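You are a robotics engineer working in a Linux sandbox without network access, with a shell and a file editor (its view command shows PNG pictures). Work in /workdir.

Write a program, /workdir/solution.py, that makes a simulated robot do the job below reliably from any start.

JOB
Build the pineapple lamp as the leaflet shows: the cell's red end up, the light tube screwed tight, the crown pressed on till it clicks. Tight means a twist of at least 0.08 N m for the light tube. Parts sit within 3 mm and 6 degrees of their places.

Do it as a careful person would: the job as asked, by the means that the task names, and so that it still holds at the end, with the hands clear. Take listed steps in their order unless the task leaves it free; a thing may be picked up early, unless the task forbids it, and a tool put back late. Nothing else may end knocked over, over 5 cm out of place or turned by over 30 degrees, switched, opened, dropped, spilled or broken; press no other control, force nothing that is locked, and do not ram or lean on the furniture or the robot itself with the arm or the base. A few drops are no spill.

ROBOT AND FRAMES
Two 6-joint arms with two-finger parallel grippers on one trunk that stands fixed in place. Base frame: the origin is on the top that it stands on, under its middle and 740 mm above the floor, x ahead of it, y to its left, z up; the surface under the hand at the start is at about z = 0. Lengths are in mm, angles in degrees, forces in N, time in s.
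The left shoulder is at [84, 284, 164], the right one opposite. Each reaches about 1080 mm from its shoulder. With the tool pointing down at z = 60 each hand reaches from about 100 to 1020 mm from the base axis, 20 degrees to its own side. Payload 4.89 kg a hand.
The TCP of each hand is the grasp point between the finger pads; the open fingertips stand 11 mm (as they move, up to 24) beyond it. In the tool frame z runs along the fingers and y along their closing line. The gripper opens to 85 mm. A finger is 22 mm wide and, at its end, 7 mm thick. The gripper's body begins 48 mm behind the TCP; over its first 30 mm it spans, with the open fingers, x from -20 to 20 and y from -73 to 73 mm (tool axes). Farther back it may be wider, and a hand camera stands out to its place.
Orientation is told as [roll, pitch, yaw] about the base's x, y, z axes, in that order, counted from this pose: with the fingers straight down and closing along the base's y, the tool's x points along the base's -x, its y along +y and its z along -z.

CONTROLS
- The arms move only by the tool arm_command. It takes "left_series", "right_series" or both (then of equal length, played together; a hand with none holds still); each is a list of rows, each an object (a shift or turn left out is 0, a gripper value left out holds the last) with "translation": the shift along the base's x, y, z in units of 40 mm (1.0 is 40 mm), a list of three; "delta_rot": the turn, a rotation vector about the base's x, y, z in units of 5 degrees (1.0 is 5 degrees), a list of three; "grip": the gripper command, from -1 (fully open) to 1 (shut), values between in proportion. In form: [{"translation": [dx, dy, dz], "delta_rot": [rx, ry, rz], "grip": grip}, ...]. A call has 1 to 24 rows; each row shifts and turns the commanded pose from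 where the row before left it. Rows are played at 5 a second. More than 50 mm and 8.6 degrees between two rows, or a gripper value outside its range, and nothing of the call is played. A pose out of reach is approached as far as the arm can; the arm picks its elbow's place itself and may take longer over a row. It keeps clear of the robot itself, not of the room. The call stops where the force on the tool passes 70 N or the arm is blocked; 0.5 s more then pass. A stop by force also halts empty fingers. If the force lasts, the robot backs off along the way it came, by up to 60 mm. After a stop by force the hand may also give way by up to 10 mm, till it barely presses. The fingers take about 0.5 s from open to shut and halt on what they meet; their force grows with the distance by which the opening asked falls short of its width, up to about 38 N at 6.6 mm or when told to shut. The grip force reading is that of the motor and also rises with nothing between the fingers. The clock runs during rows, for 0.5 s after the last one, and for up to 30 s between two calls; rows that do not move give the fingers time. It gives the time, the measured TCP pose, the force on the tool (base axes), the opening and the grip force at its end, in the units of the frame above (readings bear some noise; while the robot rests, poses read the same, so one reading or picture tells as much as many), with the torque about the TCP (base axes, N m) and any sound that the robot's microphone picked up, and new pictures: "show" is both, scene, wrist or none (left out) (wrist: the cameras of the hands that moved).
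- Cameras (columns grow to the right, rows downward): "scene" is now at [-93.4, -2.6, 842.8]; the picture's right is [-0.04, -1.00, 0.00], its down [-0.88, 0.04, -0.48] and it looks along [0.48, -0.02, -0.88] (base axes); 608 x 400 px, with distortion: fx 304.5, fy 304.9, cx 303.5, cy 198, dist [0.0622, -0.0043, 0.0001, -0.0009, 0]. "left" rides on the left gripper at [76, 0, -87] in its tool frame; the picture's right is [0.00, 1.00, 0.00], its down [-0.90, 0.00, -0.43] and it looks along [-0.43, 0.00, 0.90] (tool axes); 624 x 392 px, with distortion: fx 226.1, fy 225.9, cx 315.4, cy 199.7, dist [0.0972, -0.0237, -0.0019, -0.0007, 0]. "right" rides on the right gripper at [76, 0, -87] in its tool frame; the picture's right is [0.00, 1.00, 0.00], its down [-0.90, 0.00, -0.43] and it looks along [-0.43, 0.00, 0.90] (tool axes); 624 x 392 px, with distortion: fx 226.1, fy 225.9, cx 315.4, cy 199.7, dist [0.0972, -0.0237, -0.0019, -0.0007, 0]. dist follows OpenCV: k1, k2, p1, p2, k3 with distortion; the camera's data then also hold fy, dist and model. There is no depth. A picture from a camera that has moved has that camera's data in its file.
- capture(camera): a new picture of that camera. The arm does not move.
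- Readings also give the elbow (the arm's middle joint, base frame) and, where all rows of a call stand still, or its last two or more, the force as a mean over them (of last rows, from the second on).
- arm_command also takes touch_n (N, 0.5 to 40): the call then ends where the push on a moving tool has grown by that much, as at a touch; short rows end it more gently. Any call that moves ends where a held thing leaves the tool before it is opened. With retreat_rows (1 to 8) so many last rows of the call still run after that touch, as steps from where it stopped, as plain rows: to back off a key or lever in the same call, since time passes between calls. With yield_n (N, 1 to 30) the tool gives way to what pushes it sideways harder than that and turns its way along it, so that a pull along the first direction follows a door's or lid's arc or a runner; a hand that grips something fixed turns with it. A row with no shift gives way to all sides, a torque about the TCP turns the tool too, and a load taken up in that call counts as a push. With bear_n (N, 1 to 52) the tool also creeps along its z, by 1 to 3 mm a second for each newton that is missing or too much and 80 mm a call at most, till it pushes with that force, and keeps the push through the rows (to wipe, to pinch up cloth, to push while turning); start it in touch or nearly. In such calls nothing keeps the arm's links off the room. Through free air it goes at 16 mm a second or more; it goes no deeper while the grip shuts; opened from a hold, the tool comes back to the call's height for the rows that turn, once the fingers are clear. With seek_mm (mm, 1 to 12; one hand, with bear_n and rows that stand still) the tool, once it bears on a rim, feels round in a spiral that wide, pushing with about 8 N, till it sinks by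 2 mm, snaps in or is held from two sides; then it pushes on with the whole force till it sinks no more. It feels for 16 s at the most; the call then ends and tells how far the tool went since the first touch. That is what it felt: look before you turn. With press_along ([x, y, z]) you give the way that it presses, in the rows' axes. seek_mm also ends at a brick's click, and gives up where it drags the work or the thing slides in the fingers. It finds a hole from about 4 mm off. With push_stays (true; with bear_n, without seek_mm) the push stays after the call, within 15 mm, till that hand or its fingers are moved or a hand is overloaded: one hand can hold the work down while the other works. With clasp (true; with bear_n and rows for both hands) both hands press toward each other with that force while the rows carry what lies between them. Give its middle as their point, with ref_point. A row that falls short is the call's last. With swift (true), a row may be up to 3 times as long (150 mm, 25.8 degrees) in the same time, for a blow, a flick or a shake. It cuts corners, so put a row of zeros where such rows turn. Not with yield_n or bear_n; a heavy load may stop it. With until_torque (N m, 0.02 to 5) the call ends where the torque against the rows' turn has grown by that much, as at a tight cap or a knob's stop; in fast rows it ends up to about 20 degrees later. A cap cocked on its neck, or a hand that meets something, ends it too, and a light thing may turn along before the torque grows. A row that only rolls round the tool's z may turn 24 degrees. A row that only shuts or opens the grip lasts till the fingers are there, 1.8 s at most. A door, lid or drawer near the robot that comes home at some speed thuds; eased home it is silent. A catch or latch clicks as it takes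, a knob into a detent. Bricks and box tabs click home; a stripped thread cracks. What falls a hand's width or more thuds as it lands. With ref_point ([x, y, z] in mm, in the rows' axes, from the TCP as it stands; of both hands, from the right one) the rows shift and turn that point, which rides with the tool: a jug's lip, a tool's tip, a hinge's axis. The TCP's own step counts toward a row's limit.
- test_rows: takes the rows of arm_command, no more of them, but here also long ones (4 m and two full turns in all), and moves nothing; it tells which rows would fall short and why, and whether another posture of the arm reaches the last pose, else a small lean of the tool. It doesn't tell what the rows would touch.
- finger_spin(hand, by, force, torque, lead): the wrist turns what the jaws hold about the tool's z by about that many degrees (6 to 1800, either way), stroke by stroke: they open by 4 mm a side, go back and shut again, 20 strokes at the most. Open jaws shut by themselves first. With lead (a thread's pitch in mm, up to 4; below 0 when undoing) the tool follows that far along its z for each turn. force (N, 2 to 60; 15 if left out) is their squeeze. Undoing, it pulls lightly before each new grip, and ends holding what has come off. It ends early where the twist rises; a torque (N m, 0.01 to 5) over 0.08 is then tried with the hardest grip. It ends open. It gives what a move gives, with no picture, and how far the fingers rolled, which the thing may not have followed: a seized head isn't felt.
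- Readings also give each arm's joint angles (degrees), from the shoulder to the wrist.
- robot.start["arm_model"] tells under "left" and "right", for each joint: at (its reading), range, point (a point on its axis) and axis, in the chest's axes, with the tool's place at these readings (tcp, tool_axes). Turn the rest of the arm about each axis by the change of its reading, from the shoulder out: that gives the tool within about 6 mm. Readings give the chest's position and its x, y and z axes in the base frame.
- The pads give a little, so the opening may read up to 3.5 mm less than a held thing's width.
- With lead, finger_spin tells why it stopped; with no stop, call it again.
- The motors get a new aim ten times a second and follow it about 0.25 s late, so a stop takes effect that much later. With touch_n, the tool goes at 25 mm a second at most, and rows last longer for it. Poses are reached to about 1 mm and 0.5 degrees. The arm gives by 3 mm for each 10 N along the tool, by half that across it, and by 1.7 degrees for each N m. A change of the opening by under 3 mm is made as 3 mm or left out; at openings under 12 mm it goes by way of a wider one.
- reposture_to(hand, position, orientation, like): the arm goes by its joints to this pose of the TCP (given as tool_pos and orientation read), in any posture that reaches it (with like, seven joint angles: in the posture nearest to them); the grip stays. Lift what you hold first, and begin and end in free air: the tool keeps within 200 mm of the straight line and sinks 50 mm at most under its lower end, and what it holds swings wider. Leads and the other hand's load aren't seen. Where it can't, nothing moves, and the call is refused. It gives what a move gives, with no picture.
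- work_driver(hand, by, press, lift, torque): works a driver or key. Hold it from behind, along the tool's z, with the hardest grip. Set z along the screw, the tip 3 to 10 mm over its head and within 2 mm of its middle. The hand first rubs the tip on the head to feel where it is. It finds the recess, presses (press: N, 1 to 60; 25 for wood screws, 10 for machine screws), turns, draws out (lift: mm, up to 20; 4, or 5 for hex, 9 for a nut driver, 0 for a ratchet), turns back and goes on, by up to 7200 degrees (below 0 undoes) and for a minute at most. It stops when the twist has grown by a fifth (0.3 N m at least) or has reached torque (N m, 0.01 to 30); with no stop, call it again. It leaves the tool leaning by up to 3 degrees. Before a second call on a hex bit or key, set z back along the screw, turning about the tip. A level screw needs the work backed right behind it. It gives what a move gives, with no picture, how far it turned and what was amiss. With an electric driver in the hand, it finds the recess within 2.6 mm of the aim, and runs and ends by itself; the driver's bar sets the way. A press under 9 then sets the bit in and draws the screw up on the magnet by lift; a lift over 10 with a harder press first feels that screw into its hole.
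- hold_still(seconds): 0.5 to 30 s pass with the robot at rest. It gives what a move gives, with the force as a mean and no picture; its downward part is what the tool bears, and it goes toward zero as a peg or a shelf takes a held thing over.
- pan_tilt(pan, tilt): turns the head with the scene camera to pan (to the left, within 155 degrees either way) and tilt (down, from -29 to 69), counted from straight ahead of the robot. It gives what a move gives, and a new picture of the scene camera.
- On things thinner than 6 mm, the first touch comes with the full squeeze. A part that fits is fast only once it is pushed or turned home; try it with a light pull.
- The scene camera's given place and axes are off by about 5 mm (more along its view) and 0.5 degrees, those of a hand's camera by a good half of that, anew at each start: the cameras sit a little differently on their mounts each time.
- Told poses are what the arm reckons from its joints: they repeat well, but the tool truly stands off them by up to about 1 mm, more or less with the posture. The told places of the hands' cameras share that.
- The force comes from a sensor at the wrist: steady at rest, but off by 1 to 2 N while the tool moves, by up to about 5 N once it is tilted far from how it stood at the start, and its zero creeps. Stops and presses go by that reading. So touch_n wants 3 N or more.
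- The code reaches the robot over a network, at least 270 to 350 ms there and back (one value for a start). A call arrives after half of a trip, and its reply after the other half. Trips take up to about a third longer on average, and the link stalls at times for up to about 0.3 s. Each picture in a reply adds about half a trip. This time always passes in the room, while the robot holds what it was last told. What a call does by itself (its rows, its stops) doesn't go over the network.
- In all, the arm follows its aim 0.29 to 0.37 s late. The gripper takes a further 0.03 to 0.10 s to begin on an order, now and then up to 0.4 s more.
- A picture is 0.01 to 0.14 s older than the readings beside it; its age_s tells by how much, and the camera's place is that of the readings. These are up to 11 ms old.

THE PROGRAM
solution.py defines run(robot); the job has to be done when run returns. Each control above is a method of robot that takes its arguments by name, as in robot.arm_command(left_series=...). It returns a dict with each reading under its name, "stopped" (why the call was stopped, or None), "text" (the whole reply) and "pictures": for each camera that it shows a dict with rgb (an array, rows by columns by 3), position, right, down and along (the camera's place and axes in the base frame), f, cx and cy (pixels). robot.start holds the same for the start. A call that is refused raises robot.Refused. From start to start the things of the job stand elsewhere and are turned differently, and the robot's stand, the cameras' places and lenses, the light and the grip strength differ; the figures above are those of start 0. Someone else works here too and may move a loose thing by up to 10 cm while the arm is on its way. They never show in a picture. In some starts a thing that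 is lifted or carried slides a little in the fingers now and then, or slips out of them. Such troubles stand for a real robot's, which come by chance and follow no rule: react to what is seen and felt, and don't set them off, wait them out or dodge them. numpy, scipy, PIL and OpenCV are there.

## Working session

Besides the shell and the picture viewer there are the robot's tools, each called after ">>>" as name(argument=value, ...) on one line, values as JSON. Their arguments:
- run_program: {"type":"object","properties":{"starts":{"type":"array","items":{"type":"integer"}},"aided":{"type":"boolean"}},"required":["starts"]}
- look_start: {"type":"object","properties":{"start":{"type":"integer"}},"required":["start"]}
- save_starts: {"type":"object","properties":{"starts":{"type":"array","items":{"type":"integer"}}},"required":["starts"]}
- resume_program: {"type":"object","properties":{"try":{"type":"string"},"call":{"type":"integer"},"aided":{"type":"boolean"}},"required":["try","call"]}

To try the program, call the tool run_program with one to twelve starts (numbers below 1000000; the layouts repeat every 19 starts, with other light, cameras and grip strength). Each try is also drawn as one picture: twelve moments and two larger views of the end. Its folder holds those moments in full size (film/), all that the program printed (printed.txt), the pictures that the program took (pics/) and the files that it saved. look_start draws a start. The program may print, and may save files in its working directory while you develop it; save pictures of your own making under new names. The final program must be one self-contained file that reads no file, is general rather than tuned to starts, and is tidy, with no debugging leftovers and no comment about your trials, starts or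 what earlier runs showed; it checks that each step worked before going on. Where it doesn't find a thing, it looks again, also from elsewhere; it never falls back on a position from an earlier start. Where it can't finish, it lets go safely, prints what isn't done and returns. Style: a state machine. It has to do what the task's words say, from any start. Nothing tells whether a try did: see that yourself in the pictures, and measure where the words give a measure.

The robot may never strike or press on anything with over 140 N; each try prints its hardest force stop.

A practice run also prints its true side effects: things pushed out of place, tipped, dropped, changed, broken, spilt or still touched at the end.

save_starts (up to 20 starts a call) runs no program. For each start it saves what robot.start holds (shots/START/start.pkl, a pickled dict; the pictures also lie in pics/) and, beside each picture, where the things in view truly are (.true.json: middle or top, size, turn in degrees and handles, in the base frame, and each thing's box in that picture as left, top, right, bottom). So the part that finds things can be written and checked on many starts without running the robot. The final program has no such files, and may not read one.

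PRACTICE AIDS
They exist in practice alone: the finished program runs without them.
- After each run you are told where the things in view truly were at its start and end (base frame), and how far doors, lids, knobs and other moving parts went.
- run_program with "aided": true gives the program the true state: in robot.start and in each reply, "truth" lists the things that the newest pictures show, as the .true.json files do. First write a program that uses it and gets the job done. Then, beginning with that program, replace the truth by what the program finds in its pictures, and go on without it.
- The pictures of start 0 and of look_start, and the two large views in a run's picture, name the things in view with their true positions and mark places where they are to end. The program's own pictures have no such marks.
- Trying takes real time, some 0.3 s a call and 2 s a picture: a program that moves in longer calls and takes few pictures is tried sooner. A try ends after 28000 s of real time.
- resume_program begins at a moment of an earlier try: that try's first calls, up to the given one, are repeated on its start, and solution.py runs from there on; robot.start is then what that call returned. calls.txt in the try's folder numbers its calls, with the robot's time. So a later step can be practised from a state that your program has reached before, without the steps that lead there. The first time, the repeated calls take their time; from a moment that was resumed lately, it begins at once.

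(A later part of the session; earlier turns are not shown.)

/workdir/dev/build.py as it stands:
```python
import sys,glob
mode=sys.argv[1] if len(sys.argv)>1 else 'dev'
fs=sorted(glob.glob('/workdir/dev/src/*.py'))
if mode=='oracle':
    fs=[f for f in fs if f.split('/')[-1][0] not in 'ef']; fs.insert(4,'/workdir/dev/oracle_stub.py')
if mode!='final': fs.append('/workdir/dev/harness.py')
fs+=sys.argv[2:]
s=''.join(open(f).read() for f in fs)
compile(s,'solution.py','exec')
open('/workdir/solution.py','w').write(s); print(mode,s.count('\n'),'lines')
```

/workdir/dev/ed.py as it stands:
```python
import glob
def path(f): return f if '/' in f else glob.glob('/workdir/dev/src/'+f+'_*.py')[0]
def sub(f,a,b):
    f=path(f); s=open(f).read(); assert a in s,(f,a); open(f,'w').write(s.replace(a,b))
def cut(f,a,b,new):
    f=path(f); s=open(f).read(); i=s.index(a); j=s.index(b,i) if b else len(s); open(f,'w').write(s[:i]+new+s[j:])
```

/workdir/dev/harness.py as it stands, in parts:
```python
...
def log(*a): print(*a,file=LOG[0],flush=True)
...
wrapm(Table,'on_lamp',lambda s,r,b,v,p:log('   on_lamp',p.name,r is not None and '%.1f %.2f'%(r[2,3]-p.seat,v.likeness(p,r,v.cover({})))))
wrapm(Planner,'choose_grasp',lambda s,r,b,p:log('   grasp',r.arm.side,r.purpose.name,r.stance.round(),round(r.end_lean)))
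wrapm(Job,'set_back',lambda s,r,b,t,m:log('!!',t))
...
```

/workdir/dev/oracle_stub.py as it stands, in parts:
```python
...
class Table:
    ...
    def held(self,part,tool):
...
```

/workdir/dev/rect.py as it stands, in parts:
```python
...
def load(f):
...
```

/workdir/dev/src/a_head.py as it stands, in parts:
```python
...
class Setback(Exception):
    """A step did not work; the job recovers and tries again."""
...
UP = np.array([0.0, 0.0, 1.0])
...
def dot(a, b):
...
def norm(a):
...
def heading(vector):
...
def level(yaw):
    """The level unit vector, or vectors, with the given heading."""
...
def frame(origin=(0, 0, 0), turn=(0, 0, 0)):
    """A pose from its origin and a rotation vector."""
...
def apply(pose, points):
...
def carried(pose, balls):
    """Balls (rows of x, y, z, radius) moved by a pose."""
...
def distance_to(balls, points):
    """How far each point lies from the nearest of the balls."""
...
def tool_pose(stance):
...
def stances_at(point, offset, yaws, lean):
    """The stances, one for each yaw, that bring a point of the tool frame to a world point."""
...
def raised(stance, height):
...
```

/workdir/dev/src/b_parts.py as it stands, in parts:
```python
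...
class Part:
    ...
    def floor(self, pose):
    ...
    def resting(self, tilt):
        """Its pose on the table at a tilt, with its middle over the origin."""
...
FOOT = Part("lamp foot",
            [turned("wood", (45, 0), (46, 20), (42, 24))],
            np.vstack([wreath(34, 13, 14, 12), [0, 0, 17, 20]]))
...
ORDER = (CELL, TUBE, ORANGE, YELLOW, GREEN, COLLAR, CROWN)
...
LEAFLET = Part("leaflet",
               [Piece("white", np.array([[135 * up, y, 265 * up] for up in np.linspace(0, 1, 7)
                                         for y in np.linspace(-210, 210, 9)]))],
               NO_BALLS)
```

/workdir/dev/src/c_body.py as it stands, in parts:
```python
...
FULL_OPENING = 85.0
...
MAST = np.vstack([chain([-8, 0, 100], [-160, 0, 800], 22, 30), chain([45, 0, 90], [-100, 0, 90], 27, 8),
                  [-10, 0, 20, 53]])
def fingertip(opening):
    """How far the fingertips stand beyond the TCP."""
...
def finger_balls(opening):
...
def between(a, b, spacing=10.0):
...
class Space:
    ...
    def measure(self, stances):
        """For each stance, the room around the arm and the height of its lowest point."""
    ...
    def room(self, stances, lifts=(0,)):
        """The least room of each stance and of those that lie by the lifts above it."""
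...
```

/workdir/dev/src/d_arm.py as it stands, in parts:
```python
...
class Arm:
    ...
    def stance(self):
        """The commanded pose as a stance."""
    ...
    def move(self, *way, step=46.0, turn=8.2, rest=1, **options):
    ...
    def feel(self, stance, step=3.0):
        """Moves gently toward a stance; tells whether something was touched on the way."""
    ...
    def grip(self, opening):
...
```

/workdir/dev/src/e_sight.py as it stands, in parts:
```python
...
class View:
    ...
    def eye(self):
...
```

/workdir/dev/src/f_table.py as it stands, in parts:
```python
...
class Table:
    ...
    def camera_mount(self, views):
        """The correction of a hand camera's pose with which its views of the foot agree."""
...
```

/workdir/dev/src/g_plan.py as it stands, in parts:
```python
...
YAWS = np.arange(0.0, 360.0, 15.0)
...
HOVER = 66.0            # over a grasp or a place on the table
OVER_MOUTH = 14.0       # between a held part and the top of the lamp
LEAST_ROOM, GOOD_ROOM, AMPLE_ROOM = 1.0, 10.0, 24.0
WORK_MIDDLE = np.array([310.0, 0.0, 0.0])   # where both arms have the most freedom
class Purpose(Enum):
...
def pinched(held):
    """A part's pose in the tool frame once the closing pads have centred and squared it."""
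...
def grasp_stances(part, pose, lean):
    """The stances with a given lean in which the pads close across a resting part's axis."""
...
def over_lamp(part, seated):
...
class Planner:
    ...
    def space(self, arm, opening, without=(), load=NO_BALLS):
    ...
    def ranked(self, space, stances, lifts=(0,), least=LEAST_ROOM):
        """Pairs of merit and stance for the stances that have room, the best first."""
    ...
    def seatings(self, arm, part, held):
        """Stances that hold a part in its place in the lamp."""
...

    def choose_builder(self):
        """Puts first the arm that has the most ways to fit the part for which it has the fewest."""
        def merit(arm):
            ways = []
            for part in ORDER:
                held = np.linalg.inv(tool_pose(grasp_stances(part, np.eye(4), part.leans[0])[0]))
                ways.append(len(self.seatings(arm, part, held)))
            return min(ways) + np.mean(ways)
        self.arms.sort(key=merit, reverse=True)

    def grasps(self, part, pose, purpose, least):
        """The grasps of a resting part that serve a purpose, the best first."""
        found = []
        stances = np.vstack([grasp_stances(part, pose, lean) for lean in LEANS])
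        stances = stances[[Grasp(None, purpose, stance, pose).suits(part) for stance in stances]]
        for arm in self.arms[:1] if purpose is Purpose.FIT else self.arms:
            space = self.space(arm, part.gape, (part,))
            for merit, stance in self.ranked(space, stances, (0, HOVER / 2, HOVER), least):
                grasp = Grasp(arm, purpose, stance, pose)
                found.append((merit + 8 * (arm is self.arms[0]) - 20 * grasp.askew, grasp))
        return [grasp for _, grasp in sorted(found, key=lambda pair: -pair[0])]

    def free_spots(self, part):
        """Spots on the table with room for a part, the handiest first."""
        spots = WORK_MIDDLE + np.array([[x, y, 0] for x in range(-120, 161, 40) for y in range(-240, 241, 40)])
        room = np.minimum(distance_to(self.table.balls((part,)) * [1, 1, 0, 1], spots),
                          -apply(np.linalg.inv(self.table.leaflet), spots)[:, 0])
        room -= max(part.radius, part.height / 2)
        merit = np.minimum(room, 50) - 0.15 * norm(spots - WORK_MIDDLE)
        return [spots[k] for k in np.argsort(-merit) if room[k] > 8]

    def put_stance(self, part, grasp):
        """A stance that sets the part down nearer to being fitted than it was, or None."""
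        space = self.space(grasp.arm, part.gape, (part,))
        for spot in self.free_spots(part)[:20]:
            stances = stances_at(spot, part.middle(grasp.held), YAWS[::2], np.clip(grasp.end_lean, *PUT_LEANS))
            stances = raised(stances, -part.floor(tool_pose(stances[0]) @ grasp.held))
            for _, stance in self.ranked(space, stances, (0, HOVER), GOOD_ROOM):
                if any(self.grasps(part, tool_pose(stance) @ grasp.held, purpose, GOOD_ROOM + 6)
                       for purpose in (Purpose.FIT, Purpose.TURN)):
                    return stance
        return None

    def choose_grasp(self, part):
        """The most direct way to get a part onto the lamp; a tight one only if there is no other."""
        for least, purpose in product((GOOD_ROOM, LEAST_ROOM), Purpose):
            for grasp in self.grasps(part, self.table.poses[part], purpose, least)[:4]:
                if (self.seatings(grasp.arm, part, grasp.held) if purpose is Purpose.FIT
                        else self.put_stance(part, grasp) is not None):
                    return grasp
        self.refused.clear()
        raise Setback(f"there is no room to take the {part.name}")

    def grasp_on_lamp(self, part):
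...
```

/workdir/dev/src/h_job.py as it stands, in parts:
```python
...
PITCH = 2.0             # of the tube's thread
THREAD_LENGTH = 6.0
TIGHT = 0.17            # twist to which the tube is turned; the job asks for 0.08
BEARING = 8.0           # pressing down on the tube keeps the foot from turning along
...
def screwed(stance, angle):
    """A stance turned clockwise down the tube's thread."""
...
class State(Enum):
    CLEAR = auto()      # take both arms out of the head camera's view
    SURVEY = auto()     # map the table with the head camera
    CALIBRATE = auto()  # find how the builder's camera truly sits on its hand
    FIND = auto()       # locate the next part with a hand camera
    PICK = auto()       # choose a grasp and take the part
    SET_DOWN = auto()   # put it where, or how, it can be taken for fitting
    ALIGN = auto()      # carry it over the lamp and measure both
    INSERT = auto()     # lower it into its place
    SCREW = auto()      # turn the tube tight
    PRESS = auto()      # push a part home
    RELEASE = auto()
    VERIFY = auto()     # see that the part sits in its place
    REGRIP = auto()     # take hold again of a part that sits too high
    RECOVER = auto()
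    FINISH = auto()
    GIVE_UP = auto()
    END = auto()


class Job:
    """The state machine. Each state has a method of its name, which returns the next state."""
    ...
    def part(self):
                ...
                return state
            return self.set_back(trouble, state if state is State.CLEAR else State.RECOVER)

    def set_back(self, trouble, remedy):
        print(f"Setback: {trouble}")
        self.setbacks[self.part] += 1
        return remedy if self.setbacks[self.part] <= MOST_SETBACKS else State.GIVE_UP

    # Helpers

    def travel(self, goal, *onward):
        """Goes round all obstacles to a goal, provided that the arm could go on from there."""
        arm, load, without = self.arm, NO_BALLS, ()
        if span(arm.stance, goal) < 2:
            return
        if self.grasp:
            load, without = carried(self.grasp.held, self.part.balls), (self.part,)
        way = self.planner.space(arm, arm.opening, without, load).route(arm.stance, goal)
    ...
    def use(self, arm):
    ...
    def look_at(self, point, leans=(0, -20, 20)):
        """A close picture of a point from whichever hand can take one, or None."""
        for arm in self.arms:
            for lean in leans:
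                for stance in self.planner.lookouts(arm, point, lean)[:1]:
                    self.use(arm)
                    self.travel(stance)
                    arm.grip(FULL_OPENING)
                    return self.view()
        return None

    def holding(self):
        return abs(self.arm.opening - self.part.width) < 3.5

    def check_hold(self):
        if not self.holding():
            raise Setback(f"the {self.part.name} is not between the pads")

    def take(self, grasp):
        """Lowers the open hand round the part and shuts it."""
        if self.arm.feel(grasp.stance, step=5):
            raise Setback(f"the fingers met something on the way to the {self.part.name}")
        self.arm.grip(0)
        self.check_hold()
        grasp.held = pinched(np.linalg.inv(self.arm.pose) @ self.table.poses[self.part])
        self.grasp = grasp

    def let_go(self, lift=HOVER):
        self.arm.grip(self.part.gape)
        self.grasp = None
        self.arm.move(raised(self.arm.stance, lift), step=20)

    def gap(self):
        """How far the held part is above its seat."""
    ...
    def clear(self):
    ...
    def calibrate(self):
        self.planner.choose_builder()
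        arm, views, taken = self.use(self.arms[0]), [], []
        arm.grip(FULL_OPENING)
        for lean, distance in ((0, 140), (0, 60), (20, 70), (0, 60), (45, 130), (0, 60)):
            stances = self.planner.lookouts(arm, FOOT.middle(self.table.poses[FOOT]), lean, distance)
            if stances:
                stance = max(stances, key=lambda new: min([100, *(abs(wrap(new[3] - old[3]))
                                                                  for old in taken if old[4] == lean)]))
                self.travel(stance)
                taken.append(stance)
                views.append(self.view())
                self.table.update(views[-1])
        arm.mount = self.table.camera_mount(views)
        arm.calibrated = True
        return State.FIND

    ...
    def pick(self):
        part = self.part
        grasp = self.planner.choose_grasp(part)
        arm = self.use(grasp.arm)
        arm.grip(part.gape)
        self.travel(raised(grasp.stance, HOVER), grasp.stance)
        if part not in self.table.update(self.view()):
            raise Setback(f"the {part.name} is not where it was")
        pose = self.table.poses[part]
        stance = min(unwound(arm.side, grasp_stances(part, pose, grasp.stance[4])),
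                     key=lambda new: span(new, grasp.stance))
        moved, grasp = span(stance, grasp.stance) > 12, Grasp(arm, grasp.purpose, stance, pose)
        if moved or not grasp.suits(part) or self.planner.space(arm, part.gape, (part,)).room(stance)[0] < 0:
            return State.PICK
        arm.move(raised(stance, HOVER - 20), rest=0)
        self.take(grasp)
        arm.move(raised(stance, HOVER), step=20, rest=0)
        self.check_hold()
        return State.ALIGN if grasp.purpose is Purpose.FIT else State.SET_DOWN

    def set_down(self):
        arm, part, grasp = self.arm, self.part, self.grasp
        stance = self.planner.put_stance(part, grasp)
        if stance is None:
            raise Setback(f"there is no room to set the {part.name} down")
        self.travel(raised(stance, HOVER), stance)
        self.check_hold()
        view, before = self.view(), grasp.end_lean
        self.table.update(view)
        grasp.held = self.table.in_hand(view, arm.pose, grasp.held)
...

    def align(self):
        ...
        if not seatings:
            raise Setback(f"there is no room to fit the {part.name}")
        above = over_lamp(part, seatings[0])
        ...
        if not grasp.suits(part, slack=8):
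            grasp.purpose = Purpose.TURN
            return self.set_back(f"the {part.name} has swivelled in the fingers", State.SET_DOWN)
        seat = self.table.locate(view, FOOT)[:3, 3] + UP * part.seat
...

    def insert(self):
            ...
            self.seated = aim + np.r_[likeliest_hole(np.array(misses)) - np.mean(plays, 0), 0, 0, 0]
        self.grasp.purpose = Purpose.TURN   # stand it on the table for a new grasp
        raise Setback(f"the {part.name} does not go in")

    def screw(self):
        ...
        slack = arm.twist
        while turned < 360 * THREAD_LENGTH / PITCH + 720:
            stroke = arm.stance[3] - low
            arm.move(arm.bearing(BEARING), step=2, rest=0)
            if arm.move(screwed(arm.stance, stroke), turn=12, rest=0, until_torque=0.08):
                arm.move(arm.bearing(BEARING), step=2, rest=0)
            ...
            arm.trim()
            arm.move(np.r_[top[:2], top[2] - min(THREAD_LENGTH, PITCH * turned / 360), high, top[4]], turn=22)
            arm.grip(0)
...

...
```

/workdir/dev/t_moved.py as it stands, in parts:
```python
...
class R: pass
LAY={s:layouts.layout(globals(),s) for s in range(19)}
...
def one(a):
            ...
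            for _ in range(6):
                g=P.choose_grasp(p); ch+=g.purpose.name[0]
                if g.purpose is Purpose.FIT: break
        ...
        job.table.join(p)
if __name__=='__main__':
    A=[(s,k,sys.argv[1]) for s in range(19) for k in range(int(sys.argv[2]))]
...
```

```bash
cd /workdir && export OMP_NUM_THREADS=1 && cat > /tmp/t6.py <<'E'
src=open('/workdir/dev/t_moved.py').read().split("if __name__")[0]; exec(src)
r=R(); r.start=pickle.load(open(f'/workdir/shots/0/start.pkl','rb'))
for p in ORDER:
  for tilt in p.tilts:
    job=Job(r); L=dict(LAY[0]); leaf=job.table.leaflet=L.pop(LEAFLET); job.table.poses=L; P=job.planner; P.choose_builder()
    L[p]=frame([280,30,0],UP*20)@p.resting(tilt); line=f'{p.name} {tilt}:'
    for _ in range(4):
        g=P.choose_grasp(p); line+=f' {g.purpose.name} z{g.stance[2]:.0f} lean {g.stance[4]:.0f}->{g.end_lean:.0f} held {g.held[:3,3].round()}'
        if g.purpose is Purpose.FIT: break
        st=P.put_stance(p,g); g.held=pinched(g.held); L[p]=tool_pose(st)@g.held
        line+=f' (finger low {P.space(g.arm,p.width).measure(st)[1][0]:.0f})'
    print(line)
E
python /tmp/t6.py
```

```text
cell 0: FIT z54 lean 0->0 held [ 0.  0. 54.]
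cell 90: TURN z29 lean -35->55 held [-29.   0.  44.] (finger low 27) FIT z54 lean 0->-0 held [ 0.  0. 54.]
cell 180: SHIFT z27 lean 0->0 held [  0.   0. -21.] (finger low 2) SHIFT z27 lean 0->0 held [  0.   0. -21.] (finger low 2) SHIFT z27 lean 0->0 held [  0.   0. -21.] (finger low 2) SHIFT z27 lean 0->0 held [  0.   0. -21.] (finger low 2)
light tube 90: TURN z27 lean 45->-45 held [35.  0. 52.] (finger low 38) FIT z65 lean 0->0 held [ 0.  0. 65.]
light tube 0: FIT z65 lean 0->0 held [ 0.  0. 65.]
orange ring 0: FIT z27 lean 35->35 held [-11.  -0.  25.]
orange ring 180: TURN z25 lean 45->-45 held [4. 0. 5.] (finger low 13) FIT z35 lean -45->45 held [-13.  -0.  23.]
orange ring 90: FIT z35 lean -45->45 held [-13.   0.  23.]
yellow ring 0: FIT z25 lean 0->0 held [ 0.  0. 25.]
yellow ring 90: TURN z39 lean -35->55 held [-11.   0.  19.] (finger low 0) FIT z25 lean 0->0 held [ 0.  0. 25.]
green ring 0: FIT z23 lean 0->0 held [ 0.  0. 23.]
green ring 180: TURN z26 lean 45->-45 held [ 6. -0.  9.] (finger low 17) TURN z36 lean 55->-35 held [ 5.  0. 21.] (finger low -2) FIT z23 lean 0->0 held [ 0.  0. 23.]
green ring 90: TURN z39 lean -35->55 held [-7.  0. 19.] (finger low -4) FIT z23 lean 0->0 held [ 0.  0. 23.]
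leaf collar 0: FIT z26 lean 0->0 held [ 0.  0. 26.]
leaf collar 180: TURN z24 lean 45->-45 held [0. 0. 8.] (finger low 14) TURN z34 lean 45->-45 held [12. -0. 21.] (finger low 2) FIT z26 lean 0->0 held [ 0.  0. 26.]
leaf crown 84: FIT z29 lean -35->49 held [-12.   0.  29.]
leaf crown 0: FIT z28 lean 45->45 held [-12.   0.  28.]
```

```bash
cd /workdir/dev && export OMP_NUM_THREADS=1 && cat > /tmp/e3.py <<'E'
import sys; sys.path.insert(0,'/workdir/dev')
from ed import *
cut('g','''    def choose_builder(self):''','''    def grasps(self''','''    def ways_to_fit(self, arm, part):
        held = np.linalg.inv(tool_pose(grasp_stances(part, np.eye(4), part.leans[0])[0]))
        return len(self.seatings(arm, part, held))

    def choose_builder(self):
        """Puts first the arm that has the most ways to fit the part for which it has the fewest."""
        def merit(arm):
            ways = [self.ways_to_fit(arm, part) for part in ORDER if part not in self.table.lamp]
            return min(ways) + np.mean(ways) - len(YAWS) * (ways[0] == 0)
        self.arms.sort(key=merit, reverse=True)

''')
sub('g','''            stances = raised(stances, -part.floor(tool_pose(stances[0]) @ grasp.held))
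''','''            tool = tool_pose(stances[0])
            fingers = carried(tool, finger_balls(part.width))
            stances = raised(stances, -min(part.floor(tool @ grasp.held), *(fingers[:, 2] - fingers[:, 3])))
''')
sub('g','''        """The most direct way to get a part onto the lamp; a tight one only if there is no other."""''',
'''        """The most direct way to get a part onto the lamp, or None. A tight one comes last."""''')
sub('g','''        self.refused.clear()
        raise Setback(f"there is no room to take the {part.name}")
''','''        return None

    def choose_push(self, part):
        """An arm and the two stances between which its shut fingers push a part into the open."""
        pose, others = self.table.poses[part], np.vstack([self.table.balls((part,)), MAST])
        middle, balls = part.middle(pose) * [1, 1, 0], carried(pose, part.balls)

        def merit(way):
            places = [balls[:, :3] + share * PUSH * way for share in (0.3, 1)]
            rooms = [(np.minimum(distance_to(others, place), self.before_leaflet(place)) - balls[:, 3]).min()
                     for place in places]
            return 5 * min(rooms[0], 0) + min(rooms[1], AMPLE_ROOM) - 0.1 * norm(middle + PUSH * way - WORK_MIDDLE)

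        for way, lean, arm in product(sorted(level(YAWS), key=merit, reverse=True)[:12], (0, 35), self.arms):
            behind = dot(middle - apply(pose, part.points), way).max() + RUN_UP
            tips = middle - behind * way + UP * (4 + 11 * np.sin(np.radians(lean)))
            starts = stances_at(tips, UP * fingertip(0), heading(way) + YAWS[::3], lean)
            for _, start in self.ranked(self.space(arm, 0), starts, (0, HOVER / 2, HOVER)):
                end = start + np.r_[(RUN_UP + PUSH) * way, 0, 0]
                if self.space(arm, 0, (part,)).room(between(start, end)).min() > -2:
                    return arm, start, end
        self.refused.clear()
        raise Setback(f"there is no room to take the {part.name} or to push it free")
''')
sub('g','''        room = np.minimum(distance_to(self.table.balls((part,)) * [1, 1, 0, 1], spots),
                          -apply(np.linalg.inv(self.table.leaflet), spots)[:, 0])
''','''        room = np.minimum(distance_to(self.table.balls((part,)) * [1, 1, 0, 1], spots), self.before_leaflet(spots))
''')
sub('g','''    def free_spots(self, part):''','''    def before_leaflet(self, points):
        return -apply(np.linalg.inv(self.table.leaflet), points)[:, 0]

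    def free_spots(self, part):''')
sub('g','''LEAST_ROOM, GOOD_ROOM,''','''RUN_UP, PUSH = 18.0, 45.0   # before the fingers meet a part that they push, and after
LEAST_ROOM, GOOD_ROOM,''')

sub('h','''    SET_DOWN = auto() ''','''    NUDGE = auto()      # push it free where the fingers have no room round it
    SET_DOWN = auto() ''')
sub('h','''    # Helpers
''','''    def take_anew(self, trouble):
        """Has the held part stood on the table for another grasp."""
        self.grasp.purpose = Purpose.TURN
        return self.set_back(trouble, State.SET_DOWN)

    # Helpers
''')
sub('h','''        arm.grip(FULL_OPENING)
        for lean, distance in (''','''        built = max(part.seat + part.height for part in self.table.lamp) - FOOT.height
        arm.grip(FULL_OPENING)
        for lean, distance in (''')
sub('h','self.table.poses[FOOT]), lean, distance)','self.table.poses[FOOT]), lean, distance + built)')
sub('h','arm.mount = self.table.camera_mount(views)','arm.mount = arm.mount @ self.table.camera_mount(views)')
sub('h','''        grasp = self.planner.choose_grasp(part)
''','''        if not self.planner.ways_to_fit(self.arms[0], part):
            return self.set_back(f"the {self.arms[0].side} arm has no room at the lamp", State.CALIBRATE)
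        grasp = self.planner.choose_grasp(part)
        if grasp is None:
            return self.set_back(f"there is no room to take the {part.name}", State.NUDGE)
''')
sub('h','''    def set_down(self):''','''    def nudge(self):
        arm, start, end = self.planner.choose_push(self.part)
        self.use(arm).grip(0)
        self.travel(raised(start, HOVER), start, end)
        if arm.feel(start, step=5):
            raise Setback(f"the fingers met something beside the {self.part.name}")
        arm.feel(end, step=4)
        arm.move(start + 0.8 * (arm.stance - start), raised(start, HOVER), step=20)
        return State.FIND

    def set_down(self):''')
sub('h','''            raise Setback(f"there is no room to fit the {part.name}")''','''            return self.take_anew(f"there is no room to fit the {part.name}")''')
sub('h','''            grasp.purpose = Purpose.TURN
            return self.set_back(f"the {part.name} has swivelled in the fingers", State.SET_DOWN)''','''            return self.take_anew(f"the {part.name} has swivelled in the fingers")''')
sub('h','''        self.grasp.purpose = Purpose.TURN   # stand it on the table for a new grasp
        raise Setback(f"the {part.name} does not go in")''','''        arm.move(over_lamp(part, self.seated), step=20)
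        return self.take_anew(f"the {part.name} does not go in")''')
sub('h','''        arm.move(start + 0.8 * (arm.stance - start), raised(start, HOVER), step=20)
''','''        clear = start + 0.8 * (arm.stance - start)
        arm.move(clear, raised(clear, HOVER), step=20)
''')
sub('h','''        while turned < 360 * THREAD_LENGTH / PITCH + 720:
            stroke = arm.stance[3] - low
''','''        while turned < THREAD_ANGLE + 720:
            stroke = arm.stance[3] - low
            pace = 12 if turned + stroke < THREAD_ANGLE - 90 else 5
''')
sub('h','stroke), turn=12, rest=0','stroke), turn=pace, rest=0')
sub('h','''THREAD_LENGTH = 6.0
''','''THREAD_ANGLE = 1080.0   # through which it turns from first touch to its stop
''')
sub('h','''            arm.move(np.r_[top[:2], top[2] - min(THREAD_LENGTH, PITCH * turned / 360), high, top[4]], turn=22)''','''            arm.move(np.r_[screwed(top, min(turned, THREAD_ANGLE))[:3], high, top[4]], turn=22)''')
sub('./harness.py',"lambda s,r,b,p:log('   grasp',r.arm.side","lambda s,r,b,p:r and log('   grasp',r.arm.side")
sub('./t_moved.py',"g=P.choose_grasp(p); ch+=g.purpose.name[0]","""g=P.choose_grasp(p)
                if g is None:
                    ch+='N'; a,s0,s1=P.choose_push(p); L[p]=frame((s1-s0)[:3]*PUSH/(PUSH+RUN_UP))@L[p]; print('nudge',s,k,p.name,s0.round(),s1.round()); continue
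                ch+=g.purpose.name[0]""")
E
python /tmp/e3.py && python build.py dev && cd .. && python /tmp/t6.py | head -3 && time python dev/t_moved.py drop 8
```

```text
dev 1734 lines
cell 0: FIT z54 lean 0->0 held [ 0.  0. 54.]
cell 90: TURN z29 lean -35->55 held [-29.   0.  44.] (finger low 27) FIT z54 lean 0->-0 held [ 0.  0. 54.]
cell 180: TURN z27 lean 45->-45 held [21.  0. -8.] (finger low 0) TURN z35 lean -35->55 held [-29.   0.  44.] (finger low 27) FIT z54 lean 0->-0 held [ 0.  0. 54.]
nudge 5 2 light tube [370.  74.  30.  15.  35.] [338.  19.  30.  15.  35.]
nudge 16 0 cell [114.  64.  28. -60.   0.] [168.  95.  28. -60.   0.]
nudge 17 0 cell [217. 229.  28.   0.   0.] [280. 229.  28.   0.   0.]
nudge 4 3 light tube [248.  67.  28. -75.   0.] [309.  83.  28. -75.   0.]
nudge 11 7 light tube [222. 455.  30. -45.  35.] [177. 411.  30. -45.  35.]
nudge 18 5 cell [-44.  72.  30. 135.  35.] [ 19.  72.  30. 135.  35.]
1 of 152
11 7 NONE light tube [132.6 386.   15. ] t90 h-119 NN  leaflet [360. 160.] gap 70
real	2m13.583s
user	4m18.654s
sys	0m0.345s
```

```bash
cd /workdir/dev && ls && wc -l src/* && cat build.py && cat harness.py
```

```text
ana0.py
build.py
data.py
ed.py
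extra.json
harness.py
kin0.py
layouts.py
lib0.py
meas.py
mont.py
oracle_stub.py
rect.py
slips.py
src
stat.py
t_cal.py
t_cover.py
t_hand.py
t_moved.py
t_onlamp.py
t_plan.py
t_reach.py
t_scene.py
t_shape.py
t_shape2.py
t_slip.py
t_swivel.py
vm.py
  143 src/a_head.py
  103 src/b_parts.py
  232 src/c_body.py
  115 src/d_arm.py
  246 src/e_sight.py
  195 src/f_table.py
  209 src/g_plan.py
  423 src/h_job.py
 1666 total
import sys,glob
mode=sys.argv[1] if len(sys.argv)>1 else 'dev'
fs=sorted(glob.glob('/workdir/dev/src/*.py'))
if mode=='oracle':
    fs=[f for f in fs if f.split('/')[-1][0] not in 'ef']; fs.insert(4,'/workdir/dev/oracle_stub.py')
if mode!='final': fs.append('/workdir/dev/harness.py')
fs+=sys.argv[2:]
s=''.join(open(f).read() for f in fs)
compile(s,'solution.py','exec')
open('/workdir/solution.py','w').write(s); print(mode,s.count('\n'),'lines')


# ---- development harness
import pickle, time, traceback
np.set_printoptions(precision=2,suppress=True,linewidth=200)
TRUTH={}; VIEWS=[]; CALLS=[0]; LOG=[None]; LAST=[None]; STATE=['']
NAMES={'lamp foot':'FOOT','lamp cell':'CELL','light tube':'TUBE','orange crystal ring':'ORANGE','yellow crystal ring':'YELLOW','green crystal ring':'GREEN','leaf collar':'COLLAR','leaf crown':'CROWN','leaflet':'LEAFLET'}
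def log(*a): print(*a,file=LOG[0],flush=True)
def true_pose(t):
    n=NAMES[t['name']]; c=np.array(t['centre'],float)
    if n=='LEAFLET': return frame(c*[1,1,0],UP*(t['yaw']+90))@frame([-96.5,0,0])
    h={'FOOT':33,'CELL':50,'TUBE':94,'COLLAR':20,'CROWN':60}.get(n,24)
    if t['tilt']<45: T=frame(c,UP*t['yaw'])
    elif n=='CROWN': T=frame(c,UP*t['yaw'])@frame(turn=[t['tilt'],0,0])
    else: T=frame(c,UP*t['yaw'])@frame(turn=[0,t['tilt'],0])
    return T@frame([0,0,-h/2])
def tp(part):
    for k,v in NAMES.items():
        if globals()[v] is part and k in TRUTH: return true_pose(TRUTH[k])
class Spy:
    def __init__(s,r):
        s._r=r; s.start=r.start; s.Refused=r.Refused; s._truth(r.start)
    def _truth(s,r):
        for t in r.get('truth') or []:
            o=TRUTH.get(t['name'])
            if t['name'] in NAMES and (o is None or norm(np.subtract(o['centre'],t['centre']))>1.5 or abs(o['tilt']-t['tilt'])>1): log('      truth',t['name'],t['centre'],t['yaw'],t['tilt'],t['foot_top_z'])
            TRUTH[t['name']]=t
    def __getattr__(s,n):
        f=getattr(s._r,n)
        def g(**k):
            CALLS[0]+=1; r=f(**k); s._truth(r)
            for p in (r.get('pictures') or {}).values(): LAST[0]=p
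            if n=='arm_command':
                h='left' if 'left_series' in k else 'right'; rows=k[h+'_series']
                log(f'   {CALLS[0]} t{r["time_s"]:.0f} {h[0]} n{len(rows)}',*[f'{a}={b}' for a,b in k.items() if 'series' not in a],r[h+'_tool_pos'],r[h+'_orientation'],'F',r[h+'_contact_force'],'T',r[h+'_ft_torque'],'o',r[h+'_opening'],r[h+'_grip_force'],r.get('heard') or '',(r['stopped'] or '')[:110])
            elif n=='test_rows' and 'fall short' in r['text']: log('   test',r['text'][:400])
            return r
        return g
_step=Job.step
def step(self,state):
    log('==',state.name,self.part and self.part.name,f'cpu {time.process_time():.0f}')
    STATE[0]=state.name; return _step(self,state)
Job.step=step
_view=Job.view
def view(self,pan=None):
    v=_view(self,pan); n=len(VIEWS); VIEWS.append(0); hand=self.arm.side if pan is None else None
    pickle.dump(dict(picture=LAST[0],hand=hand,arms={a.side:(a.stance,a.pose,a.opening) for a in self.arms},truth=dict(TRUTH),id=n,call=CALLS[0],tag=STATE[0],part=self.part and self.part.name,lamp=[p.name for p in self.table.lamp],held=self.grasp and self.grasp.held,mount=self.arm.mount if hand else np.eye(4),poses={p.name:T for p,T in self.table.poses.items()},leaflet=self.table.leaflet),open(f'v{n:03d}.pkl','wb'))
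    log('   view',n,hand); return v
Job.view=view
def show(p,T): return f'{p.name} {p.middle(T).round(1)} t{tilt_of(T):.0f} h{heading(T[:3,2]):.0f}'
def wrapm(cls,name,after):
    f=getattr(cls,name)
    def g(self,*a):
        before=dict(getattr(self,'poses',{})); r=f(self,*a); after(self,r,before,*a); return r
    setattr(cls,name,g)
wrapm(Table,'update',lambda s,r,b,v:log('   update',len(r),'leaflet',s.leaflet[:2,3].round(),[show(p,s.poses[p]) for p in r if p not in b or norm(p.middle(b[p])-p.middle(s.poses[p]))>6 or norm(b[p][:3,2]-s.poses[p][:3,2])>.2]))
wrapm(Table,'locate',lambda s,r,b,v,p:log('   locate',show(p,r)))
wrapm(Table,'camera_mount',lambda s,r,b,v:log('   mount',len(v),r[:3,3],Rotation.from_matrix(r[:3,:3]).as_rotvec(degrees=True),s.poses[FOOT][:2,3]))
wrapm(Table,'in_hand',lambda s,r,b,v,t,h:log('   in_hand',s.held.name,r[:3,3],'slip',r[:3,3]-h[:3,3],round(upright_lean(r)-upright_lean(h),1),'%.2f'%v.support(s.held,t@r,v.cover({}),(0,1))))
wrapm(Table,'on_lamp',lambda s,r,b,v,p:log('   on_lamp',p.name,r is not None and '%.1f %.2f'%(r[2,3]-p.seat,v.likeness(p,r,v.cover({})))))
wrapm(Planner,'choose_grasp',lambda s,r,b,p:r and log('   grasp',r.arm.side,r.purpose.name,r.stance.round(),round(r.end_lean)))
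wrapm(Job,'set_back',lambda s,r,b,t,m:log('!!',t))
wrapm(Job,'gap',lambda s,r,b:log('   gap %.1f'%r))
def run(robot):
    LOG[0]=open('log.txt','w'); t=time.time()
    try: Job(Spy(robot)).run()
    except Exception: print(traceback.format_exc()[-1200:])
    print(f'calls {CALLS[0]} real {time.time()-t:.0f} cpu {time.process_time():.0f}')
```

```bash
cd /workdir/dev && cat src/h_job.py
```

```text
# --------------------------------------------------------------------------------- the job

PITCH = 2.0             # of the tube's thread
THREAD_ANGLE = 1080.0   # through which it turns from first touch to its stop
TIGHT = 0.17            # twist to which the tube is turned; the job asks for 0.08
BEARING = 8.0           # pressing down on the tube keeps the foot from turning along
SEAT_TOLERANCE = 2.5
CHAMFER = 2.8           # width of the funnel round each hole
SHIFTS = np.mgrid[-25:26, -25:26].reshape(2, -1).T * 0.2     # at which a hole is sought
MOST_PECKS = 16
MOST_SETBACKS = 12      # for each part
MOST_STEPS = 600


def screwed(stance, angle):
    """A stance turned clockwise down the tube's thread."""
    return stance - np.array([0, 0, PITCH * angle / 360, angle, 0])


def likeliest_hole(misses):
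    """Where to try next, from rows of x, y and height at which a part has come down beside its hole.
    On the hole's chamfer it stops as much higher as it is off the middle."""
    distances = cdist(SHIFTS, misses[:, :2])
    misfit = len(misses) * np.var(np.minimum(distances, CHAMFER) - misses[:, 2], axis=1)
    tried = np.exp(-(distances / 0.6) ** 2).sum(1)
    return SHIFTS[np.argmin(8 * misfit + 4 * tried + 0.5 * dot(SHIFTS, SHIFTS))]


class State(Enum):
    CLEAR = auto()      # take both arms out of the head camera's view
    SURVEY = auto()     # map the table with the head camera
    CALIBRATE = auto()  # find how the builder's camera truly sits on its hand
    FIND = auto()       # locate the next part with a hand camera
    PICK = auto()       # choose a grasp and take the part
    NUDGE = auto()      # push it free where the fingers have no room round it
    SET_DOWN = auto()   # put it where, or how, it can be taken for fitting
    ALIGN = auto()      # carry it over the lamp and measure both
    INSERT = auto()     # lower it into its place
    SCREW = auto()      # turn the tube tight
    PRESS = auto()      # push a part home
    RELEASE = auto()
    VERIFY = auto()     # see that the part sits in its place
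    REGRIP = auto()     # take hold again of a part that sits too high
    RECOVER = auto()
    FINISH = auto()
    GIVE_UP = auto()
    END = auto()


class Job:
    """The state machine. Each state has a method of its name, which returns the next state."""

    def __init__(self, robot):
        self.robot = robot
        self.arms = [Arm(robot, "left"), Arm(robot, "right")]
        self.table = Table()
        self.planner = Planner(self.arms, self.table)
        self.arm = self.arms[0]     # the only arm that may be out of its parking place
        self.grasp = None           # while a part is held
        self.seated = None          # the stance that holds the part in its place
        self.entered = False        # whether the part is on the lamp
        self.secured = False        # whether it was screwed tight or pressed home there
        self.setbacks = Counter()

    @property
    def part(self):
        return next((part for part in ORDER if part not in self.table.lamp), None)

    def run(self):
        state = State.CLEAR
        for _ in range(MOST_STEPS):
            state = self.step(state)
            if state is State.END:
                return
        self.give_up()

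    def step(self, state):
        try:
            return getattr(self, state.name.lower())()
        except (Setback, self.robot.Refused) as trouble:
            if isinstance(trouble, NoWay) and len(self.planner.refused) % 8:
                return state
            return self.set_back(trouble, state if state is State.CLEAR else State.RECOVER)

    def set_back(self, trouble, remedy):
        print(f"Setback: {trouble}")
        self.setbacks[self.part] += 1
        return remedy if self.setbacks[self.part] <= MOST_SETBACKS else State.GIVE_UP

    def take_anew(self, trouble):
        """Has the held part stood on the table for another grasp."""
        self.grasp.purpose = Purpose.TURN
        return self.set_back(trouble, State.SET_DOWN)

    # Helpers

    def travel(self, goal, *onward):
        """Goes round all obstacles to a goal, provided that the arm could go on from there."""
        arm, load, without = self.arm, NO_BALLS, ()
        if span(arm.stance, goal) < 2:
            return
        if self.grasp:
            load, without = carried(self.grasp.held, self.part.balls), (self.part,)
        way = self.planner.space(arm, arm.opening, without, load).route(arm.stance, goal)
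        if way is None or not arm.can_move(*way, *onward):
            self.planner.refused.append((arm.side, goal))
            raise NoWay(f"the {arm.side} arm cannot get there")
        arm.move(*way)
        arm.trim()

    def park(self):
        self.travel(parked(self.arm.side))

    def use(self, arm):
        if arm is not self.arm:
            self.park()
            self.arm = arm
        return arm

    def view(self, pan=None):
        """A new picture from the working hand or, with a pan, from the head."""
        arm, table = self.arm, self.table
        table.held = self.part if self.grasp else None
        if self.grasp:
            table.poses[self.part] = arm.pose @ self.grasp.held
        balls = np.vstack([arm_balls(each.side, each.stance, each.opening) for each in self.arms])
        if pan is None:
            return View(self.robot.capture(camera=arm.side)["pictures"][arm.side], balls, arm.mount)
        return View(self.robot.pan_tilt(pan=pan, tilt=65)["pictures"]["scene"], balls)

    def overviews(self):
        """Pictures of the whole table: from the head and, if those do not serve, from the hands."""
        self.travel(aside(self.arm.side) if self.grasp else parked(self.arm.side))
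        for pan in (0, 25, -25):
            yield self.view(pan)
        for arm, lean in product([self.arm] if self.grasp else self.arms, (-25, 15)):
            self.use(arm)
            self.travel(overlook(arm.side, lean))
            yield self.view()

    def look_at(self, point, leans=(0, -20, 20)):
        """A close picture of a point from whichever hand can take one, or None."""
        for arm in self.arms:
            for lean in leans:
                for stance in self.planner.lookouts(arm, point, lean)[:1]:
                    self.use(arm)
                    self.travel(stance)
                    arm.grip(FULL_OPENING)
                    return self.view()
        return None

    def holding(self):
        return abs(self.arm.opening - self.part.width) < 3.5

    def check_hold(self):
        if not self.holding():
            raise Setback(f"the {self.part.name} is not between the pads")

    def take(self, grasp):
        """Lowers the open hand round the part and shuts it."""
        if self.arm.feel(grasp.stance, step=5):
            raise Setback(f"the fingers met something on the way to the {self.part.name}")
        self.arm.grip(0)
        self.check_hold()
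        grasp.held = pinched(np.linalg.inv(self.arm.pose) @ self.table.poses[self.part])
        self.grasp = grasp

    def let_go(self, lift=HOVER):
        self.arm.grip(self.part.gape)
        self.grasp = None
        self.arm.move(raised(self.arm.stance, lift), step=20)

    def gap(self):
        """How far the held part is above its seat."""
        return self.arm.pose[2, 3] - self.seated[2]

    # States

    def clear(self):
        for arm in self.arms:
            place = parked(arm.side)
            high = raised(arm.stance, place[2] - arm.stance[2])
            near = drawn_in(arm.side, high)
            arm.move(high, near, *swing(arm.side, near, place), place)
        return State.SURVEY

    def survey(self):
        if not any(FOOT in self.table.update(view) for view in self.overviews()):
            raise Setback("the leaflet and the lamp's foot are not both in view")
        if not self.arms[0].calibrated:
            return State.CALIBRATE
        if self.grasp:
            return State.ALIGN if self.grasp.purpose is Purpose.FIT else State.SET_DOWN
        return State.VERIFY if self.entered else State.FIND

    def calibrate(self):
        self.planner.choose_builder()
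        arm, views, taken = self.use(self.arms[0]), [], []
        built = max(part.seat + part.height for part in self.table.lamp) - FOOT.height
        arm.grip(FULL_OPENING)
        for lean, distance in ((0, 140), (0, 60), (20, 70), (0, 60), (45, 130), (0, 60)):
            stances = self.planner.lookouts(arm, FOOT.middle(self.table.poses[FOOT]), lean, distance + built)
            if stances:
                stance = max(stances, key=lambda new: min([100, *(abs(wrap(new[3] - old[3]))
                                                                  for old in taken if old[4] == lean)]))
                self.travel(stance)
                taken.append(stance)
                views.append(self.view())
                self.table.update(views[-1])
        arm.mount = arm.mount @ self.table.camera_mount(views)
        arm.calibrated = True
        return State.FIND

    def find(self):
        for point in self.table.places_to_look(self.part):
            view = self.look_at(point)
            if view and self.part in self.table.update(view):
                return State.PICK
        raise Setback(f"the {self.part.name} is nowhere to be seen")

    def pick(self):
        part = self.part
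        if not self.planner.ways_to_fit(self.arms[0], part):
            return self.set_back(f"the {self.arms[0].side} arm has no room at the lamp", State.CALIBRATE)
        grasp = self.planner.choose_grasp(part)
        if grasp is None:
            return self.set_back(f"there is no room to take the {part.name}", State.NUDGE)
        arm = self.use(grasp.arm)
        arm.grip(part.gape)
        self.travel(raised(grasp.stance, HOVER), grasp.stance)
        if part not in self.table.update(self.view()):
            raise Setback(f"the {part.name} is not where it was")
        pose = self.table.poses[part]
        stance = min(unwound(arm.side, grasp_stances(part, pose, grasp.stance[4])),
                     key=lambda new: span(new, grasp.stance))
        moved, grasp = span(stance, grasp.stance) > 12, Grasp(arm, grasp.purpose, stance, pose)
        if moved or not grasp.suits(part) or self.planner.space(arm, part.gape, (part,)).room(stance)[0] < 0:
            return State.PICK
        arm.move(raised(stance, HOVER - 20), rest=0)
        self.take(grasp)
        arm.move(raised(stance, HOVER), step=20, rest=0)
        self.check_hold()
        return State.ALIGN if grasp.purpose is Purpose.FIT else State.SET_DOWN

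    def nudge(self):
        arm, start, end = self.planner.choose_push(self.part)
        self.use(arm).grip(0)
        self.travel(raised(start, HOVER), start, end)
        if arm.feel(start, step=5):
            raise Setback(f"the fingers met something beside the {self.part.name}")
        arm.feel(end, step=4)
        clear = start + 0.8 * (arm.stance - start)
        arm.move(clear, raised(clear, HOVER), step=20)
        return State.FIND

    def set_down(self):
        arm, part, grasp = self.arm, self.part, self.grasp
        stance = self.planner.put_stance(part, grasp)
        if stance is None:
            raise Setback(f"there is no room to set the {part.name} down")
        self.travel(raised(stance, HOVER), stance)
        self.check_hold()
        view, before = self.view(), grasp.end_lean
        self.table.update(view)
        grasp.held = self.table.in_hand(view, arm.pose, grasp.held)
        if abs(grasp.end_lean - before) > 3 or self.planner.space(arm, part.gape, (part,)).room(stance)[0] < 0:
            return State.SET_DOWN
        if not (arm.feel(raised(stance, 8), step=5) or arm.feel(raised(stance, -30), step=2)):
            raise Setback(f"the {part.name} did not meet the table")
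        self.table.poses[part] = arm.pose @ grasp.held
        self.let_go()
        return State.FIND

    def align(self):
        arm, part, grasp = self.arm, self.part, self.grasp
        seatings = self.planner.seatings(arm, part, grasp.held)
        if not seatings:
            return self.take_anew(f"there is no room to fit the {part.name}")
        above = over_lamp(part, seatings[0])
        self.travel(stood_back(above), above, seatings[0])
        self.check_hold()
        view = self.view()
        grasp.held = self.table.in_hand(view, arm.pose, grasp.held)
        if not grasp.suits(part, slack=8):
            return self.take_anew(f"the {part.name} has swivelled in the fingers")
        seat = self.table.locate(view, FOOT)[:3, 3] + UP * part.seat
        stance = stances_at(seat, grasp.held[:3, 3], [seatings[0][3]], upright_lean(grasp.held))[0]
        if span(stance, seatings[0]) > 20:
            return State.ALIGN
        self.seated = stance
        return State.INSERT

    def insert(self):
        arm, part, aim = self.arm, self.part, self.seated
        height, misses, plays = part.mouth - part.seat + OVER_MOUTH, [], []
        for _ in range(MOST_PECKS):
            arm.move(raised(self.seated, height), step=20)
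            if not arm.feel(raised(self.seated, -8)) or self.gap() < -5:
                raise Setback(f"the {part.name} did not meet the lamp")
            self.check_hold()
            if self.gap() < max(6.5, 0.4 * (part.mouth - part.seat)):
                self.entered = True
                return State.SCREW if part is TUBE else State.PRESS
            misses.append(arm.pose[:3, 3] - aim[:3])
            plays.append(arm.pose[:2, 3] - self.seated[:2])
            height = self.gap() + 4
            arm.move(raised(self.seated, height), rest=0)
            self.seated = aim + np.r_[likeliest_hole(np.array(misses)) - np.mean(plays, 0), 0, 0, 0]
        arm.move(over_lamp(part, self.seated), step=20)
        return self.take_anew(f"the {part.name} does not go in")

    def screw(self):
        arm, turned = self.arm, 0.0
        low, high = self.planner.stroke(arm)
        top = raised(self.seated, self.gap())
        arm.rest()
        slack = arm.twist
        while turned < THREAD_ANGLE + 720:
            stroke = arm.stance[3] - low
            pace = 12 if turned + stroke < THREAD_ANGLE - 90 else 5
            arm.move(arm.bearing(BEARING), step=2, rest=0)
            if arm.move(screwed(arm.stance, stroke), turn=pace, rest=0, until_torque=0.08):
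                arm.move(arm.bearing(BEARING), step=2, rest=0)
                for _ in range(min(20, int((arm.stance[3] - low) / 2))):
                    arm.move(screwed(arm.bearing(BEARING), 2), rest=2)
                    if arm.twist - slack > TIGHT:
                        return State.RELEASE
            turned += max(stroke - (arm.stance[3] - low), 60)
            arm.grip(TUBE.gape)
            arm.move(raised(arm.stance, BEARING * GIVE), rest=0)
            arm.trim()
            arm.move(np.r_[screwed(top, min(turned, THREAD_ANGLE))[:3], high, top[4]], turn=22)
            arm.grip(0)
            self.check_hold()
        raise Setback("the light tube does not come tight")

    def press(self):
        arm, part = self.arm, self.part
        most = 55 if part is CROWN else 30
        while arm.push < most and arm.stance[2] > self.seated[2] - 0.4 * most:
            home = arm.clicked if part is CROWN else self.gap() < 1 and arm.push > 5
            if home:
                return State.RELEASE
            arm.move(raised(arm.stance, -1.5))
            self.check_hold()
        if part is CROWN:
            raise Setback("the leaf crown did not click")
        return State.RELEASE

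    def release(self):
        arm, part = self.arm, self.part
        if arm.push > 2 * BEARING:
            arm.move(arm.bearing(2))
        self.table.poses[part] = self.table.poses[FOOT] @ frame(UP * part.seat)
        self.secured = True
        self.let_go(part.mouth - part.seat + HOVER)
        return State.VERIFY

    def verify(self):
        part = self.part
        view = self.look_at(self.table.poses[FOOT][:3, 3] + UP * (part.seat + part.height), (-25, 0, 20))
        if view is None:
            raise Setback("no hand camera can see the lamp")
        self.table.locate(view, FOOT)
        pose = self.table.on_lamp(view, part)
        if pose is None:
            self.entered = self.secured = False
            raise Setback(f"the {part.name} is not on the lamp")
        self.table.poses[part] = pose
        if not self.secured or pose[2, 3] > part.seat + SEAT_TOLERANCE:
            return self.set_back(f"the {part.name} is not home", State.REGRIP)
        print(f"The {part.name} is fitted.")
        self.table.join(part)
        self.entered = self.secured = False
        self.planner.refused.clear()
        return State.FIND if self.part else State.FINISH

    def regrip(self):
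        arm, part = self.use(self.arms[0]), self.part
        grasp = self.planner.grasp_on_lamp(part)
        self.seated = raised(grasp.stance, part.seat - self.table.poses[part][2, 3])
        arm.grip(part.gape)
        self.travel(raised(self.seated, part.mouth - part.seat + HOVER), grasp.stance)
        self.take(grasp)
        return State.SCREW if part is TUBE else State.PRESS

    def recover(self):
        arm, part = self.arm, self.part
        arm.rest()
        if self.grasp:
            self.table.poses[part] = arm.pose @ self.grasp.held
            if self.entered or not self.holding():
                self.grasp = None
                self.entered |= norm(arm.pose[:2, 3] - self.table.poses[FOOT][:2, 3]) < FOOT.radius
        if part and not self.grasp:
            arm.grip(part.gape)
        arm.move(raised(arm.stance, np.clip(220 - arm.stance[2], 0, 150)), step=15)
        return State.SURVEY if part else State.FINISH

    def finish(self):
        self.park()
        print("The lamp is built.")
        return State.END

    def give_up(self):
        missing = [part.name for part in ORDER if part not in self.table.lamp]
        print("Not done: " + ("fitting the " + ", ".join(missing) if missing else "parking the arm"))
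        with suppress(Setback, self.robot.Refused):
            if self.grasp and not self.entered:
                self.grasp.purpose = Purpose.SHIFT
                self.set_down()
        with suppress(Setback, self.robot.Refused):
            if self.grasp and not self.entered:
                self.arm.feel(raised(self.arm.stance, -self.arm.stance[2]))
        with suppress(Setback, self.robot.Refused):
            if self.part:
                self.let_go(2 * HOVER)
            self.park()
        return State.END


def run(robot):
    Job(robot).run()
```

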